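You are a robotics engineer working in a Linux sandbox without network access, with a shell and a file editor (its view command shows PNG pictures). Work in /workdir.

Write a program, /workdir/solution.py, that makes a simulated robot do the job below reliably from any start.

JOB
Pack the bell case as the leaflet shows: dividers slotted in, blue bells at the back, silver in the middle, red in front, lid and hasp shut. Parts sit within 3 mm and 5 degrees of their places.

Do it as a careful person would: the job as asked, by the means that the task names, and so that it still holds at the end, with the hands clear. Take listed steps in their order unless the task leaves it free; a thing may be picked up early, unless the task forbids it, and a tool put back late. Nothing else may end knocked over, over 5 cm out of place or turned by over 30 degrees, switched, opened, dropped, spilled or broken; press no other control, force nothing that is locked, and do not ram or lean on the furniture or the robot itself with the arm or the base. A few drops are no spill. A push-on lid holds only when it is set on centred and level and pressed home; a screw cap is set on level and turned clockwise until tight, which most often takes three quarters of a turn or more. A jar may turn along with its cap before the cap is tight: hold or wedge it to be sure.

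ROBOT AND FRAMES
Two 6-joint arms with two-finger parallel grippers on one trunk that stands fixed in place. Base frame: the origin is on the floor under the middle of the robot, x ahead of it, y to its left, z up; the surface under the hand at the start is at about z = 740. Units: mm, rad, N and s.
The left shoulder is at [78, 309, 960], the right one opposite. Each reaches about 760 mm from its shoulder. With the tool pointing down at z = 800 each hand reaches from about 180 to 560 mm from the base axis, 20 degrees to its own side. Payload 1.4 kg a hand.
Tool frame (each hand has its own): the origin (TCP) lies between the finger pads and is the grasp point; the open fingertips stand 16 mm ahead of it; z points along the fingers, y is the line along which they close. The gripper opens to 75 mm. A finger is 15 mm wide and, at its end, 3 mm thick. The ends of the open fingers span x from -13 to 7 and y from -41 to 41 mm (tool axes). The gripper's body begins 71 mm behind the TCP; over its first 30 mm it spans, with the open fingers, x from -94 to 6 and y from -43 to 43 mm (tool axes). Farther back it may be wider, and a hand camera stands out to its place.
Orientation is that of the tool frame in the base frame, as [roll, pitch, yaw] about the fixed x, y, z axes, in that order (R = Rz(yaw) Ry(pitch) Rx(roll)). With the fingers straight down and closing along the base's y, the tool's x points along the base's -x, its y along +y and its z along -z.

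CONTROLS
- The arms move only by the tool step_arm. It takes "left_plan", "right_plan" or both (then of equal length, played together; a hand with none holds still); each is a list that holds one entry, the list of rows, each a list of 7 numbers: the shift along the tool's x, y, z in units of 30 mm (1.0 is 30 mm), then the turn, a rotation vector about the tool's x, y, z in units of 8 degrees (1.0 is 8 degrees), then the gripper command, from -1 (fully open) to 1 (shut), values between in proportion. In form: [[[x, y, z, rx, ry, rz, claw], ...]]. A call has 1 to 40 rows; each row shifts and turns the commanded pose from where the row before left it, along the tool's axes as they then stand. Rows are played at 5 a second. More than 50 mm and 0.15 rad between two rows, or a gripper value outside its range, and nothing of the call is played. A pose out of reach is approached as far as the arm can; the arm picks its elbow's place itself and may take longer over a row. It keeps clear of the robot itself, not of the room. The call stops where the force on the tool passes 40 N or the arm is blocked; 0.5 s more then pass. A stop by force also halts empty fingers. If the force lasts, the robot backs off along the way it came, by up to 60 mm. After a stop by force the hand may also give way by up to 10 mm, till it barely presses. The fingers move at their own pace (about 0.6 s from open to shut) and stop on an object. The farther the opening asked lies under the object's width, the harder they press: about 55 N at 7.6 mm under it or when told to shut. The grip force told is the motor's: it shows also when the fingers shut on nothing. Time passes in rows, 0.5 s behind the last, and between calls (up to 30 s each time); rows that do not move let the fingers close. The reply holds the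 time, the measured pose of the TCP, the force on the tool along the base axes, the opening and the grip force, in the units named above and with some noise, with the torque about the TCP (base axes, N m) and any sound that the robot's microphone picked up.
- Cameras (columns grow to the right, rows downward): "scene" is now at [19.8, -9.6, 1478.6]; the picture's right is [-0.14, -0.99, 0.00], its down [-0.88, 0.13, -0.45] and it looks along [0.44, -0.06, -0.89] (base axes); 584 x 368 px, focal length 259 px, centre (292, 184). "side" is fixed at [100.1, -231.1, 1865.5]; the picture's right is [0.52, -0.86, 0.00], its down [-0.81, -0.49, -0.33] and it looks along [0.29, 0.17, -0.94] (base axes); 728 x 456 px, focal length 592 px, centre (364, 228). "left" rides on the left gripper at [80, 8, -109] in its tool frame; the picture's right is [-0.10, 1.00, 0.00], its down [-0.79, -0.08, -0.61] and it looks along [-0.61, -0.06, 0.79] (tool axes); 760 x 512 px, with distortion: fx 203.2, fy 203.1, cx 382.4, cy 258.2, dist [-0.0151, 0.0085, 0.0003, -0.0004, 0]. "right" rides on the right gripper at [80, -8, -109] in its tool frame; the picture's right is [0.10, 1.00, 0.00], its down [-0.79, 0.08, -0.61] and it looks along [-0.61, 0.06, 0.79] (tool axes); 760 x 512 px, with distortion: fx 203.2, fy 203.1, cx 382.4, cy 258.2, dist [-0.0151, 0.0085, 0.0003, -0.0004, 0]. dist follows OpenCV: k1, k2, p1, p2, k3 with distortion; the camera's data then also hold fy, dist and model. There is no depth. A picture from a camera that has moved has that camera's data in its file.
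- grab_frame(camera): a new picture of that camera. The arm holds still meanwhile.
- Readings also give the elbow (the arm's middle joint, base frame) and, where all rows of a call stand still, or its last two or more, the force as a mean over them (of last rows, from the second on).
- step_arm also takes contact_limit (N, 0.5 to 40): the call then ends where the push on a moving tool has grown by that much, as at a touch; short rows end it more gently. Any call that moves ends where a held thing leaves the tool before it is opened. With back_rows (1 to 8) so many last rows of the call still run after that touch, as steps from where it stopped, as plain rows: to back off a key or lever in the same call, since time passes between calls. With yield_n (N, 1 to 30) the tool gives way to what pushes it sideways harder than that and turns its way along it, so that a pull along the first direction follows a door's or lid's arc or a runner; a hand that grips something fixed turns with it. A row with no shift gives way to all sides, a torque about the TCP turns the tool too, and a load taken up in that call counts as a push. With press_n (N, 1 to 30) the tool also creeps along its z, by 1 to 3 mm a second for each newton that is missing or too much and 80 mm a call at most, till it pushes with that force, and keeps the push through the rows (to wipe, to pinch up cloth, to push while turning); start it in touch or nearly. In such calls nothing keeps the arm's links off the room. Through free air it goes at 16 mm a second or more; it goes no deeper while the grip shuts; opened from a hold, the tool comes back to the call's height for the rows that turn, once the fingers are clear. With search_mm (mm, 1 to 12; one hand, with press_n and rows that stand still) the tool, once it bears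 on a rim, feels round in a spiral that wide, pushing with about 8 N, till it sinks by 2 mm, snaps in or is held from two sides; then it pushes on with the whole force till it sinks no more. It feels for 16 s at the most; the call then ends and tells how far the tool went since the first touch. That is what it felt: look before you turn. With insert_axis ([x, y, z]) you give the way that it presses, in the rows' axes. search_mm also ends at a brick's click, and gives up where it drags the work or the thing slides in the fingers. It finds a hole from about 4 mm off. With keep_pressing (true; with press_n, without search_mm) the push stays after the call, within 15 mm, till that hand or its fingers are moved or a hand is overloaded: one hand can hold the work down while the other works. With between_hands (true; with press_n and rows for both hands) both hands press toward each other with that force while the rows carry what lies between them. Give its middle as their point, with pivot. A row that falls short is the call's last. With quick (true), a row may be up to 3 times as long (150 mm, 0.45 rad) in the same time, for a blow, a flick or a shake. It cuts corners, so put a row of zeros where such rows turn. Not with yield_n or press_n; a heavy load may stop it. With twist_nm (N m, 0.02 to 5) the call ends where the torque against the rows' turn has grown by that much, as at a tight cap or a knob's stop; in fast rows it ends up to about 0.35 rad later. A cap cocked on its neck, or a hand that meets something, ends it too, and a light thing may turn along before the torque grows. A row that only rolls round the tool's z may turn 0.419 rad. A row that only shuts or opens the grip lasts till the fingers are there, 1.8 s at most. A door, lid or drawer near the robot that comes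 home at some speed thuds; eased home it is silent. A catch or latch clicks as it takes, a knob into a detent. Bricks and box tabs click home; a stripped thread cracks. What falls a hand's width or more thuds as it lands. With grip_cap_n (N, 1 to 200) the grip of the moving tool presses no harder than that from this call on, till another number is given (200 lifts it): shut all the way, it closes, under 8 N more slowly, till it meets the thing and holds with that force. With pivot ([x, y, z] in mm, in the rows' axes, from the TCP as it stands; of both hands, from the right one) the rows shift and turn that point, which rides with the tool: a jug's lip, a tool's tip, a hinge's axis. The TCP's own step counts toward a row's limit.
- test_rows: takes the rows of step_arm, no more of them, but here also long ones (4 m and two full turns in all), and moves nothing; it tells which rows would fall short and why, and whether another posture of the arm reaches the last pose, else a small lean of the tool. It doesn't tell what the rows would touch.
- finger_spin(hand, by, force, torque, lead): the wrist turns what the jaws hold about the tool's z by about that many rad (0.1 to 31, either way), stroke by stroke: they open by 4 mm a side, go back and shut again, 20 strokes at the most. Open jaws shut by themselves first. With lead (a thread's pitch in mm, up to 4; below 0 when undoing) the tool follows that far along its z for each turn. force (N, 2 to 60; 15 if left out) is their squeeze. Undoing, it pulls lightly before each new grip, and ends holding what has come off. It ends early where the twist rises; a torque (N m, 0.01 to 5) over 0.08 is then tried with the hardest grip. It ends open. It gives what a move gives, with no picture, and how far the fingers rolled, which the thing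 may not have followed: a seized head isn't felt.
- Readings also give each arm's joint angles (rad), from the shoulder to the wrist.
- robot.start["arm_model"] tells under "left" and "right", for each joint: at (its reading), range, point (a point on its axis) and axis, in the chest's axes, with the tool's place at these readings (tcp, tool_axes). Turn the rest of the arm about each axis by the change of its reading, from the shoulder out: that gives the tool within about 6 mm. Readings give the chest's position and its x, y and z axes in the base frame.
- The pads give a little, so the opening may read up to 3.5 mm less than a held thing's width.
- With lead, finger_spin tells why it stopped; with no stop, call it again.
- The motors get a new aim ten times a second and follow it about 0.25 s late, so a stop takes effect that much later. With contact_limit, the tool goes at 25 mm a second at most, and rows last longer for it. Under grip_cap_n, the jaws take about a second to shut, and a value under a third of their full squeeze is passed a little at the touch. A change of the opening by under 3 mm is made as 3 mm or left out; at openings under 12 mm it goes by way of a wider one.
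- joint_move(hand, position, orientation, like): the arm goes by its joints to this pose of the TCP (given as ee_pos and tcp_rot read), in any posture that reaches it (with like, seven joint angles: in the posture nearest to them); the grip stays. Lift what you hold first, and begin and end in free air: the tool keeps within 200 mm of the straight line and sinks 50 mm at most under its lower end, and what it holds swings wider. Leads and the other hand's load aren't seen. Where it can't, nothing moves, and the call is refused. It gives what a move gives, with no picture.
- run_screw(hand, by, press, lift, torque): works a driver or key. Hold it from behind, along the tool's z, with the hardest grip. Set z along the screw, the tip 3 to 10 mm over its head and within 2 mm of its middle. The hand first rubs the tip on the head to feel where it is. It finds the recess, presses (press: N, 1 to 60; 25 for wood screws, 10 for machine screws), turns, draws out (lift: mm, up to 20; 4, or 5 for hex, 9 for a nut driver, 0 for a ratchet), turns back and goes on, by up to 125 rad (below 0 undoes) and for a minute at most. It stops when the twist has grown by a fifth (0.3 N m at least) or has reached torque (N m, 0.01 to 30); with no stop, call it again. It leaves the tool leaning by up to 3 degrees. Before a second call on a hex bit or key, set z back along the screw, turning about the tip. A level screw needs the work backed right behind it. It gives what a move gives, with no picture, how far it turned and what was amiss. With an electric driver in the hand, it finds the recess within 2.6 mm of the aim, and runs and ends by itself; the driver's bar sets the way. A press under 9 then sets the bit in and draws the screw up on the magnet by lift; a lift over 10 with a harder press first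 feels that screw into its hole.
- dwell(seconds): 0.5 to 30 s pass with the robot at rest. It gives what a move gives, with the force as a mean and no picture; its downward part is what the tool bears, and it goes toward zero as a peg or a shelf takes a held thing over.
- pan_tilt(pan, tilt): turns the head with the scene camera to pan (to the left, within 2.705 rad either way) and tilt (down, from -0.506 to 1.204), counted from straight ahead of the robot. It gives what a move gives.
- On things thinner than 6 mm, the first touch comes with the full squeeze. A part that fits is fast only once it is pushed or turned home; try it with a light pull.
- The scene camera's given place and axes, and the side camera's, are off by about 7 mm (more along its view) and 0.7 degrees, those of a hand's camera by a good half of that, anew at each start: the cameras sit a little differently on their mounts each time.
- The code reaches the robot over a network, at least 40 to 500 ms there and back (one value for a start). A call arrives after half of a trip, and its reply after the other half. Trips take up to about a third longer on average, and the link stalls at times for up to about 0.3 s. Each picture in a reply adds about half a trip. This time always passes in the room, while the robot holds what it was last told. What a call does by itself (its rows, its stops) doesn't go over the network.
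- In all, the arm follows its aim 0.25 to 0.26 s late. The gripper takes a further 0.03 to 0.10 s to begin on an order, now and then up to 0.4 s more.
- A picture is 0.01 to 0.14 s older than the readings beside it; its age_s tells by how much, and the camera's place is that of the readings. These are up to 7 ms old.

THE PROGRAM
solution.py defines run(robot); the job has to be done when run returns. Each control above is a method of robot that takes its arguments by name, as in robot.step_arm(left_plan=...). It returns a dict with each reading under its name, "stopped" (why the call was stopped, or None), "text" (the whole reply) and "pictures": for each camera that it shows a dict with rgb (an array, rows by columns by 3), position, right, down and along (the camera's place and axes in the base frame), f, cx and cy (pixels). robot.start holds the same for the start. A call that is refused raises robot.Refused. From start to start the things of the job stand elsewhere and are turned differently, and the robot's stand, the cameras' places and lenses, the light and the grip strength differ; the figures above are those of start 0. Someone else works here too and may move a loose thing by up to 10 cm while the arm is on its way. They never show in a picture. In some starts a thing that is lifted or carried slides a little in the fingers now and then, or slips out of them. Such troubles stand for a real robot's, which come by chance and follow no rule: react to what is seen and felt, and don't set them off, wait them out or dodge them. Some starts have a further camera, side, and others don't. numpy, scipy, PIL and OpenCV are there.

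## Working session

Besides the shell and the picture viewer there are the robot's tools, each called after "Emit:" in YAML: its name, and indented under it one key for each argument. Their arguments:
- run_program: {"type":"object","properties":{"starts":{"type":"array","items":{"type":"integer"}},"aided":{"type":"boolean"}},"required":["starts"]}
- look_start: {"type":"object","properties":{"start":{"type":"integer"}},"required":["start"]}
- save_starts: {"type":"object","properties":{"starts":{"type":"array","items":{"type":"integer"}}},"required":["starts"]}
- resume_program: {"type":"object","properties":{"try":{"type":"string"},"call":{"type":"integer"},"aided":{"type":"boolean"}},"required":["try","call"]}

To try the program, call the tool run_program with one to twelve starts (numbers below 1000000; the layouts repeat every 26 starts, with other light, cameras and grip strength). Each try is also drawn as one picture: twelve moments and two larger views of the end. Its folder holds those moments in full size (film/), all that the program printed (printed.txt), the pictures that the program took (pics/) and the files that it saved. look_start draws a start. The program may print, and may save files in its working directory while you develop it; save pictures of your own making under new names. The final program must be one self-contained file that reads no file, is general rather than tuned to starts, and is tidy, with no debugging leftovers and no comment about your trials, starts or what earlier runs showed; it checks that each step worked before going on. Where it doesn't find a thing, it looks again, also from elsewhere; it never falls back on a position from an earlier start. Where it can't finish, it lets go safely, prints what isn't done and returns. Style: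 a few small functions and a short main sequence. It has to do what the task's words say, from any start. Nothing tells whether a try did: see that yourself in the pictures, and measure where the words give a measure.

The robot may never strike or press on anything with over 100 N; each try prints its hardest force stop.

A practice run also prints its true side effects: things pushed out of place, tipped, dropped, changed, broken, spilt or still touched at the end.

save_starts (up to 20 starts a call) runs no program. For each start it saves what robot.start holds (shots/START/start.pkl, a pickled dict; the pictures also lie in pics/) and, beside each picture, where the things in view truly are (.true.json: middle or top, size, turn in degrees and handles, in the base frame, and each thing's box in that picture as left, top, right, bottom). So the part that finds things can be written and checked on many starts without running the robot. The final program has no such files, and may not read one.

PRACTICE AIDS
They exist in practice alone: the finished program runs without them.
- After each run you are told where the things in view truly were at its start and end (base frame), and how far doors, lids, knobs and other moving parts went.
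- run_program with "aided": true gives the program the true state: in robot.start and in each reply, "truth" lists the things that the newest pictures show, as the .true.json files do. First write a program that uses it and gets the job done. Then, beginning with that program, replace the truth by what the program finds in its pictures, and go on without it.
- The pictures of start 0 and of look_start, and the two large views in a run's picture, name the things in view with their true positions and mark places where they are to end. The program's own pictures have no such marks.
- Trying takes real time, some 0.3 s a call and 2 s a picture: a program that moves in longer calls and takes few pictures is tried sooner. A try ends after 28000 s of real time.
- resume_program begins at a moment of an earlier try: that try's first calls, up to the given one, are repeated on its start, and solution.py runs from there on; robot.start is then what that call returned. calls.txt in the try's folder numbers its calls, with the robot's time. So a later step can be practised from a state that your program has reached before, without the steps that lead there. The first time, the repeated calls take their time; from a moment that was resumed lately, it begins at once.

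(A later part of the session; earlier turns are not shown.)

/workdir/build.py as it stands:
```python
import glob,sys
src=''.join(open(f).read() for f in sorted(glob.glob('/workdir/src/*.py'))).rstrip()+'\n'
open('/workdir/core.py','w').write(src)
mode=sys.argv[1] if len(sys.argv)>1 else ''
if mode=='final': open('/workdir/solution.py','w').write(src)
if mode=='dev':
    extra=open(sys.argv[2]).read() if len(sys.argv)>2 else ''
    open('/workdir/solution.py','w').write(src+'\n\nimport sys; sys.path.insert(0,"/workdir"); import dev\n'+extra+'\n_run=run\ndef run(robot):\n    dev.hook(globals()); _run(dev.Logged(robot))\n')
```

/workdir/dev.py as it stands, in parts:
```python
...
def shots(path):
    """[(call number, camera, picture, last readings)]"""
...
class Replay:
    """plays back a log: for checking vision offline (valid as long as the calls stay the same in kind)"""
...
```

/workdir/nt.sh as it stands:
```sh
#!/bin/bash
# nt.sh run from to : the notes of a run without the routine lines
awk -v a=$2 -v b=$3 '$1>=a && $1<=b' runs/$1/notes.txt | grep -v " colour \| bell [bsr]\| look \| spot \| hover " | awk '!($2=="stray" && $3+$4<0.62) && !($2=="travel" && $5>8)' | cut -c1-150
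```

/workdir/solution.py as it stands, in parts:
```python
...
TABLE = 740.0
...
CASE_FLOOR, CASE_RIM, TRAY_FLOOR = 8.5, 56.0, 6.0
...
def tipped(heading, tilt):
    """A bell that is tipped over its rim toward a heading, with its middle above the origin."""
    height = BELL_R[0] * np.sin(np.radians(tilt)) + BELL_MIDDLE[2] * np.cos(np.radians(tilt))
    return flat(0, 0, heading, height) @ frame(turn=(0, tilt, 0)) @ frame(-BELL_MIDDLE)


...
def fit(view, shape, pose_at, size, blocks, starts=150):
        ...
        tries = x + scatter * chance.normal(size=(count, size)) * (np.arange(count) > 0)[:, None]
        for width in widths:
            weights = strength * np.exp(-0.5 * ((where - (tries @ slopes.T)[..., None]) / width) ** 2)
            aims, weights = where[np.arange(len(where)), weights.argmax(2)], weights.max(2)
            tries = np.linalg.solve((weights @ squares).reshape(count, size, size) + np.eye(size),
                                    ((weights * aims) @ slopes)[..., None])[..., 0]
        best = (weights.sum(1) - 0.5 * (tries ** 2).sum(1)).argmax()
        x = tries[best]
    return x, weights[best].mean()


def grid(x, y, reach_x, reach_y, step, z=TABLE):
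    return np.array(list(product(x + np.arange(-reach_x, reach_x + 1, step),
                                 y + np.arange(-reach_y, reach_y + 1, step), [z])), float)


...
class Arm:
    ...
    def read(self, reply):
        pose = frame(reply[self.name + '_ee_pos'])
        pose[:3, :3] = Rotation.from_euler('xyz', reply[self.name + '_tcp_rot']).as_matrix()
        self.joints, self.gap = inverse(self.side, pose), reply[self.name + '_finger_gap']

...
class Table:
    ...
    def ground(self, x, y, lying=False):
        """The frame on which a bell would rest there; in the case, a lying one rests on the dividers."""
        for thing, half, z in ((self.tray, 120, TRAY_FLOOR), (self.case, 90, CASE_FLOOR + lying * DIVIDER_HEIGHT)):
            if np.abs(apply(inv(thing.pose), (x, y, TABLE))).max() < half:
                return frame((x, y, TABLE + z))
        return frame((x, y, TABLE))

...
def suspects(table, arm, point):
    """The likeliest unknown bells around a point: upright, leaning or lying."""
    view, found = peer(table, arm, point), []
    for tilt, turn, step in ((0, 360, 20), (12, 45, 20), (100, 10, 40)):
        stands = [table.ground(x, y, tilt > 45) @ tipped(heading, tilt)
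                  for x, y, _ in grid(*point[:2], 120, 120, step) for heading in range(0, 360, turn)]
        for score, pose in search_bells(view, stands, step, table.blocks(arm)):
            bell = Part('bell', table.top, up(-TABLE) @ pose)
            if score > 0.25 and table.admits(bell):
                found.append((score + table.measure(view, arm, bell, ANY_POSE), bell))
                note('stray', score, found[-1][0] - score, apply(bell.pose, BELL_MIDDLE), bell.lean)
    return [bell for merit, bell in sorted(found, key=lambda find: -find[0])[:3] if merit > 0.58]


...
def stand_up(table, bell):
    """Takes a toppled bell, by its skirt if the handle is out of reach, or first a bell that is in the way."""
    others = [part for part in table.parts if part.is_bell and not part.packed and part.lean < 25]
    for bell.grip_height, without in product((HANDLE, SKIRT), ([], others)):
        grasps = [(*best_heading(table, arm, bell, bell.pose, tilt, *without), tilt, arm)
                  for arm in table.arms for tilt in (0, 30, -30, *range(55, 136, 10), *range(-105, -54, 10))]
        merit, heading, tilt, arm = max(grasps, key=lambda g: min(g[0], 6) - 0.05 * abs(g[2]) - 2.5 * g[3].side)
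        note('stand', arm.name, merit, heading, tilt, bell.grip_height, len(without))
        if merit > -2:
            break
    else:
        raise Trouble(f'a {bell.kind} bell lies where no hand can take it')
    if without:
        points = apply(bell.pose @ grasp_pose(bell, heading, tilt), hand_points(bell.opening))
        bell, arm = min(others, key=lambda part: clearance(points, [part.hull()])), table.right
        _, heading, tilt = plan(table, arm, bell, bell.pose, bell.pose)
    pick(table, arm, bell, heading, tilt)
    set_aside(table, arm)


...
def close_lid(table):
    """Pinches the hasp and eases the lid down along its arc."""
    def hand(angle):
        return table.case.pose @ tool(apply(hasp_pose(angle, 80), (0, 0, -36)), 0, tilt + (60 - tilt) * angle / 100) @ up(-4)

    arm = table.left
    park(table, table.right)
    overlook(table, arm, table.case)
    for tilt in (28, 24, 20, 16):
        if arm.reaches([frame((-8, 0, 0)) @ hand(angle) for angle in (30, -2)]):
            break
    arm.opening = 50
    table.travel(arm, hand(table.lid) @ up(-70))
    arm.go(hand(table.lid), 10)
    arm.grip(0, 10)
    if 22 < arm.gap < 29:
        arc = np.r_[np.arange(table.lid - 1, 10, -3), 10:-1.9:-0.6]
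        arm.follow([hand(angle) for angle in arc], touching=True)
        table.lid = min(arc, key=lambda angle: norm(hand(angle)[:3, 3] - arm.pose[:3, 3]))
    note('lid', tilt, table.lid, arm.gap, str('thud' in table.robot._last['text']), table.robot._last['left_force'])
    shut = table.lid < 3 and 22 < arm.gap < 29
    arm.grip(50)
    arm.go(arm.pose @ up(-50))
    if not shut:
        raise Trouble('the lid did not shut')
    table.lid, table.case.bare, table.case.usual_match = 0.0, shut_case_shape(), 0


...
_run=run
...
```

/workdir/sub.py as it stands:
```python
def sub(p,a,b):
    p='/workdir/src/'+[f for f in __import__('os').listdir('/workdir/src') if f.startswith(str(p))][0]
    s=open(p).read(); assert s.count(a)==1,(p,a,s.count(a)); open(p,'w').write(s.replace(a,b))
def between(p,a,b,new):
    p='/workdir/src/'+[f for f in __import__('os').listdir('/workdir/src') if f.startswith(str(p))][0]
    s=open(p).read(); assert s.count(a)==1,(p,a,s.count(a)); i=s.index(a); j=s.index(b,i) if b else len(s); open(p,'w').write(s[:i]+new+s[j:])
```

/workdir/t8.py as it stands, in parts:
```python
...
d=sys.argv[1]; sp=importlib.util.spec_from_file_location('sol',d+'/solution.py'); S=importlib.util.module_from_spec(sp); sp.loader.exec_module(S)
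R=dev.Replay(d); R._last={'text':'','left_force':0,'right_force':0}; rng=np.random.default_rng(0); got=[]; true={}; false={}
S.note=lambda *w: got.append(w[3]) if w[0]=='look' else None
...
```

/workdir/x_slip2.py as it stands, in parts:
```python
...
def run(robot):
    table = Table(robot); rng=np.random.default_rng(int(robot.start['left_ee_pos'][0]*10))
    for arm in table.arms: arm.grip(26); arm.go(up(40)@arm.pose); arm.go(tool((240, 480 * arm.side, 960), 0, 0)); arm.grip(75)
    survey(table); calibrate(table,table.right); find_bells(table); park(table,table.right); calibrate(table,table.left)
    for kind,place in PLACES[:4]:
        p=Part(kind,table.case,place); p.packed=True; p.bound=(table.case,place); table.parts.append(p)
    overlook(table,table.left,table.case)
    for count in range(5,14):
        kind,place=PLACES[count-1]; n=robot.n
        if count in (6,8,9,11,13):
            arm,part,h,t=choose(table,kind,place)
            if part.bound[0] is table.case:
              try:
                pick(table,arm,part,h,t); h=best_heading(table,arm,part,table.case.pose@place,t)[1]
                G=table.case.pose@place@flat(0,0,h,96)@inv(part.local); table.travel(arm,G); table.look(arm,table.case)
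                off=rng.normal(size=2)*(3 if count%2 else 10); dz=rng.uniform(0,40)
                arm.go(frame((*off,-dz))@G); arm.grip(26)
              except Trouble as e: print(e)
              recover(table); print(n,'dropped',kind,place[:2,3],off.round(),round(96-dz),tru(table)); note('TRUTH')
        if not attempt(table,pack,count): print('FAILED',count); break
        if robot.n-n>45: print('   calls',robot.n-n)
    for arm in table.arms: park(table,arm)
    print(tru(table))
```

```bash
cd /workdir && ./nt.sh 035_start17 60 310 | grep -v "measure bell" | grep -v " travel " | head -70
```

```text
 74 measure blue 0.43 [-0.2 -0.0  0.0  0.0  0.0  0.0]
 74 put blue [-0.2 -0.0  0.0  0.0  0.0  0.0] 1.89
 74 plan right -23.81 36 24
 74 plan left 8.91 -36 40
 76 measure blue 0.64 [-0.3  0.2  0.0  0.0  0.0  0.0]
 78 measure blue 0.67 [-0.6  0.4  1.2  0.0  0.0  0.0]
 82 grip 11.20 [ 0.2 -0.2  0.2 -0.2 -0.4 -0.1]
 96 TRUTH
 99 stray 0.42 0.41 [502.6 159.1 785.7] 4.84
 99 stray 0.43 0.36 [498.8 159.5 787.2] 14.86
 99 stray 0.34 0.61 [597.0  42.2 784.4] 10.31
 99 stray 0.46 0.46 [572.4 185.6 754.7] 97.76
 99 stray 0.36 0.59 [570.4 121.0 752.7] 101.77
 99 stray 0.35 0.49 [582.8  42.0 752.7] 97.63
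 99 stray 0.33 0.31 [521.6 171.6 802.0] 98.77
 99 stray 0.32 0.33 [510.3 130.1 807.7] 111.35
101 confirm silver [9.5] [596.1  51.8 787.0] 12.95 True
107 confirm red [28.7 39.7 25.8] [572.1 117.5 752.2] 97.15 True
113 confirm silver [34.7 48.6 34.7] [571.6 185.3 752.0] 94.24 True
115 stray 0.51 0.58 [500.0 158.5 790.4] 0.14
115 stray 0.54 0.40 [503.3 158.1 792.6] 14.64
115 stray 0.29 0.58 [588.9  41.3 784.6] 11.00
115 stray 0.34 0.47 [566.5 164.3 751.1] 97.78
115 stray 0.31 0.31 [483.5 137.6 805.5] 103.54
115 stray 0.28 0.42 [498.6  43.9 752.9] 103.49
115 stray 0.28 0.34 [525.9 226.6 803.1] 108.90
115 stray 0.28 0.68 [564.1 111.4 751.0] 104.11
123 confirm blue [53.3 41.2 41.5] [501.7 158.5 788.9] 4.05 True
123 plan right -23.76 48 24
123 plan left 8.91 -12 40
125 measure blue 0.48 [-0.3  1.5  0.0  0.0  0.0  0.0]
127 measure blue 0.32 [ 0.2 -0.5 -1.1  0.0  0.0  0.0]
131 grip 11.20 [-0.1 -0.4 -0.1  0.0  0.1 -0.2]
134 measure blue 0.60 [ 0.2 -0.1 -0.5 -0.2 -0.6  0.0]
136 measure blue 0.58 [ 0.5  0.1 -0.4 -0.0 -0.5  0.0]
169 measure blue 0.57 [-0.5  0.7  0.0  0.0  0.0  0.0]
169 put blue [-0.5  0.7  0.0  0.0  0.0  0.0] 1.89
171 measure blue 0.41 [0.2 0.1 0.0 0.0 0.0 0.0]
171 measure blue 0.49 [-0.5  0.9  0.0  0.0  0.0  0.0]
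173 measure blue 0.40 [ 0.1 -0.1  0.0  0.0  0.0  0.0]
173 measure blue 0.38 [-0.8  0.7  0.0  0.0  0.0  0.0]
175 measure blue 0.50 [ 0.2 -0.2  0.0  0.0  0.0  0.0]
175 measure blue 0.53 [-0.6  0.6  0.0  0.0  0.0  0.0]
175 review blue [21.1 19.5 29.7] [52.5 58.5] [ 0.2 -0.1]
175 review blue [29.5 18.3 32.6] [52.5  0.0] [-0.6  0.7]
175 plan right 5.81 -60 40
175 plan right 5.81 -60 40
178 measure blue 0.71 [ 0.4 -0.2  0.0  0.0  0.0  0.0]
180 measure blue 0.70 [ 0.3 -1.2 -0.2  0.0  0.0  0.0]
184 grip 11.20 [ 0.2 -0.6  0.2 -0.2  0.2  0.1]
189 measure blue 0.68 [-0.7  0.1 -0.2  0.1 -0.3  0.0]
191 measure blue 0.64 [ 0.1  0.0 -0.1  0.1 -0.3  0.0]
213 measure blue 0.56 [ 0.5 -0.5  0.0  0.0  0.0  0.0]
213 put blue [ 0.5 -0.5  0.0  0.0  0.0  0.0] 1.89
213 plan right -22.28 24 24
213 plan left 12.43 -48 24
216 measure silver 0.48 [-0.2  0.3  0.0  0.0  0.0  0.0]
218 measure silver 0.50 [1.2 1.6 0.2 0.0 0.0 0.0]
222 grip 11.10 [ 0.3 -0.2  0.3  0.1 -0.0  0.1]
235 TRUTH
238 stray 0.36 0.32 [436.5 223.7 797.5] 20.24
238 stray 0.36 0.38 [457.9 240.9 794.9] 11.27
238 stray 0.32 0.31 [515.6  85.3 800.6] 105.45
238 stray 0.27 0.51 [513.4 146.3 800.7] 102.96
248 confirm silver [27.6 28.6 21.7] [515.9 150.7 802.1] 115.86 False
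260 confirm silver [25.4 33.8 24.7] [452.8 234.0 794.2] 7.90 True
266 confirm silver [27.6 20.9 28.1] [437.1 222.6 797.4] 12.84 True
268 stray 0.30 0.37 [381.7 179.2 789.0] 4.20
268 stray 0.26 0.42 [441.0 223.8 788.2] 4.53
268 stray 0.38 0.44 [444.2 244.5 782.2] 19.16
```

```bash
cd /workdir && python3 - <<'E'
import dev,numpy as np,cv2
S=[s for s in dev.shots('runs/035_start17') if 213<s[0]<300 and s[1]!='scene']
ims=[cv2.resize(np.array(p['rgb'])[20:340,180:580,::-1],None,fx=1.25,fy=1.25,interpolation=cv2.INTER_CUBIC) for i,c,p,r in S[:6]]
print([(s[0],s[1]) for s in S[:6]])
cv2.imwrite('v/a.png',np.vstack([np.hstack(ims[:3]),np.hstack(ims[3:6])]))
E
```

```text
[(216, 'left'), (218, 'left'), (225, 'left'), (234, 'right'), (238, 'left'), (240, 'left')]
```

View /workdir/v/a.png

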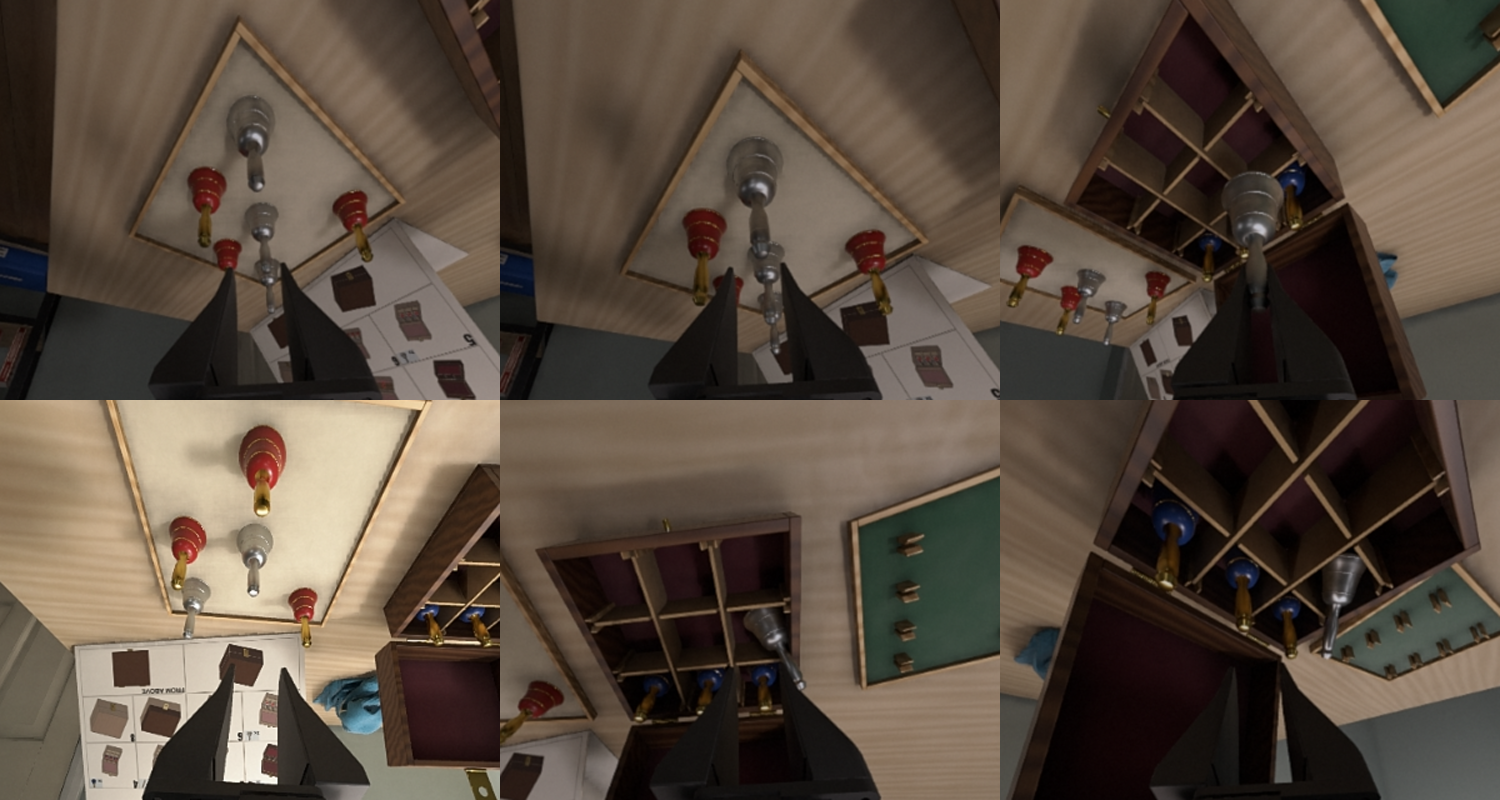

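```bash
cd /workdir && ./nt.sh 035_start17 268 306 | grep -v "measure bell" | grep -v " travel " | head -40
```

```text
268 stray 0.30 0.37 [381.7 179.2 789.0] 4.20
268 stray 0.26 0.42 [441.0 223.8 788.2] 4.53
268 stray 0.38 0.44 [444.2 244.5 782.2] 19.16
268 stray 0.40 0.46 [460.0 234.4 801.3] 102.43
268 stray 0.30 0.38 [461.0  88.9 802.7] 108.79
276 confirm blue [31.3 25.3 26.5] [464.0 233.6 808.9] 119.95 True
278 confirm silver [19.6] [440.7 240.0 780.2] 12.07 True
286 confirm blue [25.4 25.4 25.0] [465.7  89.6 812.4] 108.82 True
288 stray 0.35 0.40 [467.2 243.1 790.0] 1.61
288 stray 0.34 0.40 [488.4 139.9 792.2] 11.09
288 stray 0.31 0.37 [460.7 238.8 790.5] 14.97
288 stray 0.27 0.73 [614.5 278.7 784.5] 11.72
288 stray 0.27 0.38 [485.1 177.9 793.4] 12.97
288 stray 0.37 0.40 [576.0 201.9 753.0] 104.39
288 stray 0.36 0.30 [466.5 242.2 795.8] 98.42
288 stray 0.33 0.49 [582.6 272.5 749.5] 103.25
288 stray 0.33 0.30 [481.3 142.9 803.1] 99.89
288 stray 0.33 0.29 [478.2 198.1 804.6] 96.30
288 stray 0.30 0.32 [515.9 148.6 805.1] 103.04
288 stray 0.29 0.61 [563.1 117.2 756.9] 94.72
292 confirm silver [0.0] [614.5 278.7 784.5] 11.72 True
300 confirm silver [49.9 55.5 50.4] [561.8 113.2 757.4] 96.99 True
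300 stand right -23.67 0 115 70 0
300 stand right -23.67 0 115 70 5
300 stand right -24.01 -180 -95 22 0
300 stand right -24.01 -180 -95 22 5
300 TROUBLE a silver bell lies where no hand can take it
306 stand right -23.67 0 115 70 0
306 stand right -23.67 0 115 70 5
306 stand right -24.01 -180 -95 22 0
306 stand right -24.01 -180 -95 22 5
306 TROUBLE a silver bell lies where no hand can take it
```

```bash
cd /workdir && cat > e7.py <<'E'
from sub import *
sub(30,"    return x, weights[best].mean()","    return x, weights[best].sum() / max(len(local), 45)")
sub(60,'''    for tilt, turn, step in ((0, 360, 20), (12, 45, 20), (100, 10, 40)):
        stands = [table.ground(x, y, tilt > 45) @ tipped(heading, tilt)
                  for x, y, _ in grid(*point[:2], 120, 120, step) for heading in range(0, 360, turn)]
''','''    for tilt, turn, step in ((0, 360, 20), (12, 45, 20), (38, 20, 20), (100, 10, 40)):
        grounds = [table.ground(x, y, tilt > 45) for x, y, _ in grid(*point[:2], 120, 120, step)]
        stands = [ground @ tipped(heading, tilt) for ground in grounds for heading in range(0, 360, turn)
                  if tilt != 38 or ground[2, 3] == TABLE + CASE_FLOOR]
''')
sub(60,"for tilt in (0, 30, -30, *range(55, 136, 10), *range(-105, -54, 10))]","for tilt in (*range(-42, 43, 14), *range(55, 136, 10), *range(-105, -54, 10))]")
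E
python3 e7.py; python3 build.py dev x_slip2.py; cat > t9.py <<'E'
"""numbers of visible samples per kind of fit in a replayed run"""
import sys,dev,numpy as np,importlib.util
d=sys.argv[1]; src=open(d+'/solution.py').read().replace("    return x, weights[best].mean()","    LAST[0] = len(local)\n    return x, weights[best].mean()")
S=type(sys)('sol'); S.LAST=[0]; exec(src,S.__dict__); R=dev.Replay(d); R._last={'text':'','left_force':0,'right_force':0}; N={}
S.note=lambda *w: N.setdefault((w[0],w[1] if w[0]=='measure' else w[2] if w[0]=='look' else ''),[]).append(S.LAST[0]) if w[0] in('measure','look','hasp','spot','calibrate') else None
S._run(R)
for k,v in N.items(): print(k,len(v),np.percentile(v,(0,10,50)))
E
python3 t9.py runs/031_start11
```

```text
('spot', '') 12 [462. 462. 520.]
('calibrate', '') 4 [148. 148. 148.]
('look', 'tray') 10 [341.  399.5 738.5]
('look', 'rack') 9 [189.  199.4 296. ]
('look', 'case') 74 [198.  313.1 409.5]
('measure', 'long') 8 [31.  33.8 40. ]
('measure', 'short') 8 [32. 32. 42.]
('measure', 'blue') 18 [100.  101.4 119. ]
('measure', 'silver') 18 [ 72.   78.4 107. ]
('measure', 'red') 18 [80.  87.3 97.5]
('hasp', '') 2 [61. 61. 61.]
```

Emit:
resume_program:
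  try: "031_start17"
  call: 138
  aided: true

```text
start 17: the program crashed; ended at 1449 s after 500 calls; force stops 0; side effects: case silver0 is still touched; picture: runs/036_start17/film.png
truly, at the start (base frame, mm): bell case middle [447.0, 153.0, 768.0], turned -90.0 degrees; long divider middle [508.0, 424.0, 767.0], turned -78.0 degrees; short divider middle [430.0, 407.0, 767.0], turned -78.0 degrees; long divider middle [469.0, 415.0, 767.0], turned -78.0 degrees; short divider middle [391.0, 399.0, 767.0], turned -78.0 degrees; blue souvenir bell middle [519.0, -141.0, 788.0], turned 87.0 degrees; blue souvenir bell middle [366.0, -209.0, 788.0], turned 87.0 degrees; blue souvenir bell middle [447.0, -63.0, 788.0], turned 87.0 degrees; silver souvenir bell middle [372.0, -59.0, 788.0], turned 87.0 degrees; silver souvenir bell middle [515.0, -216.0, 788.0], turned 87.0 degrees; silver souvenir bell middle [444.0, -138.0, 788.0], turned 87.0 degrees; red souvenir bell middle [441.0, -213.0, 788.0], turned 87.0 degrees; red souvenir bell middle [522.0, -66.0, 788.0], turned 87.0 degrees; red souvenir bell middle [369.0, -134.0, 788.0], turned 87.0 degrees; brass hasp middle [582.0, 154.0, 991.0], turned to 80.0 degrees (shut 0.0, open 100.0); bell case lid middle [585.0, 154.0, 877.0], turned to 100.0 degrees (shut 0.0, open 100.0)
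truly, at the end (base frame, mm): bell case middle [448.0, 153.0, 768.0], turned -90.0 degrees; long divider middle [477.0, 153.0, 769.0], turned 90.0 degrees; short divider middle [452.0, 124.0, 769.0], turned 180.0 degrees; long divider middle [425.0, 153.0, 769.0], turned 90.0 degrees; short divider middle [451.0, 183.0, 769.0], turned -180.0 degrees; blue souvenir bell middle [505.0, 95.0, 790.0], turned 171.0 degrees; blue souvenir bell middle [504.0, 212.0, 790.0], turned 137.0 degrees; blue souvenir bell middle [505.0, 154.0, 790.0], turned 92.0 degrees; silver souvenir bell middle [230.0, 483.0, 956.0], turned 86.0 degrees; silver souvenir bell middle [515.0, -216.0, 788.0], turned 87.0 degrees; silver souvenir bell middle [444.0, -138.0, 788.0], turned 87.0 degrees; red souvenir bell middle [441.0, -213.0, 788.0], turned 87.0 degrees; red souvenir bell middle [522.0, -66.0, 788.0], turned 87.0 degrees; red souvenir bell middle [369.0, -134.0, 788.0], turned 87.0 degrees; divider tray middle [444.0, 410.0, 753.0], turned -78.0 degrees
truly, parts that move: brass hasp turns from 0 (shut) to 100 (open) degrees: 80 at the start, 80 to 80 on the way, 80 at the end; bell case lid turns from 0 (shut) to 100 (open) degrees: 100 at the start, 100 to 100 on the way, 100 at the end
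50 dropped blue [52.5  0. ] [-13.   3.] 66 [('b', 0, [52, 59, 50]), ('b', 0, [50, 6, 50])]
90 Trouble: stopped in row 7 (left hand): the held thing left the tool; the commanded pose is now the measured one
   calls 344
   calls 53
447 dropped silver [ 0.  58.5] [-10.  -1.] 82 [('b', 0, [53, -58, 50]), ('b', 0, [52, 59, 50]), ('b', 0, [53, 1, 50]), ('s', 39, [17, 58, 53])]
493 Trouble: out of reach for the left arm
Traceback (most recent call last):
  File "solution.py", line 1391, in run
    dev.hook(globals()); _run(dev.Logged(robot))
                         ~~~~^^^^^^^^^^^^^^^^^^^
  File "solution.py", line 1384, in run
    if not attempt(table,pack,count): print('FAILED',count); break
           ~~~~~~~^^^^^^^^^^^^^^^^^^
  File "solution.py", line 1328, in attempt
    step(table, *details)
    ~~~~^^^^^^^^^^^^^^^^^
  File "solution.py", line 1207, in pack
    put(table, table.left if table.left.load else table.right)
    ~~~^^^^^^^^^^^^^^^^^^^^^^^^^^^^^^^^^^^^^^^^^^^^^^^^^^^^^^^
  File "solution.py", line 1150, in put
    part, (holder, place) = arm.load, arm.load.bound
          ^^^^^^^^^^^^^^^
TypeError: cannot unpack non-iterable NoneType object
```

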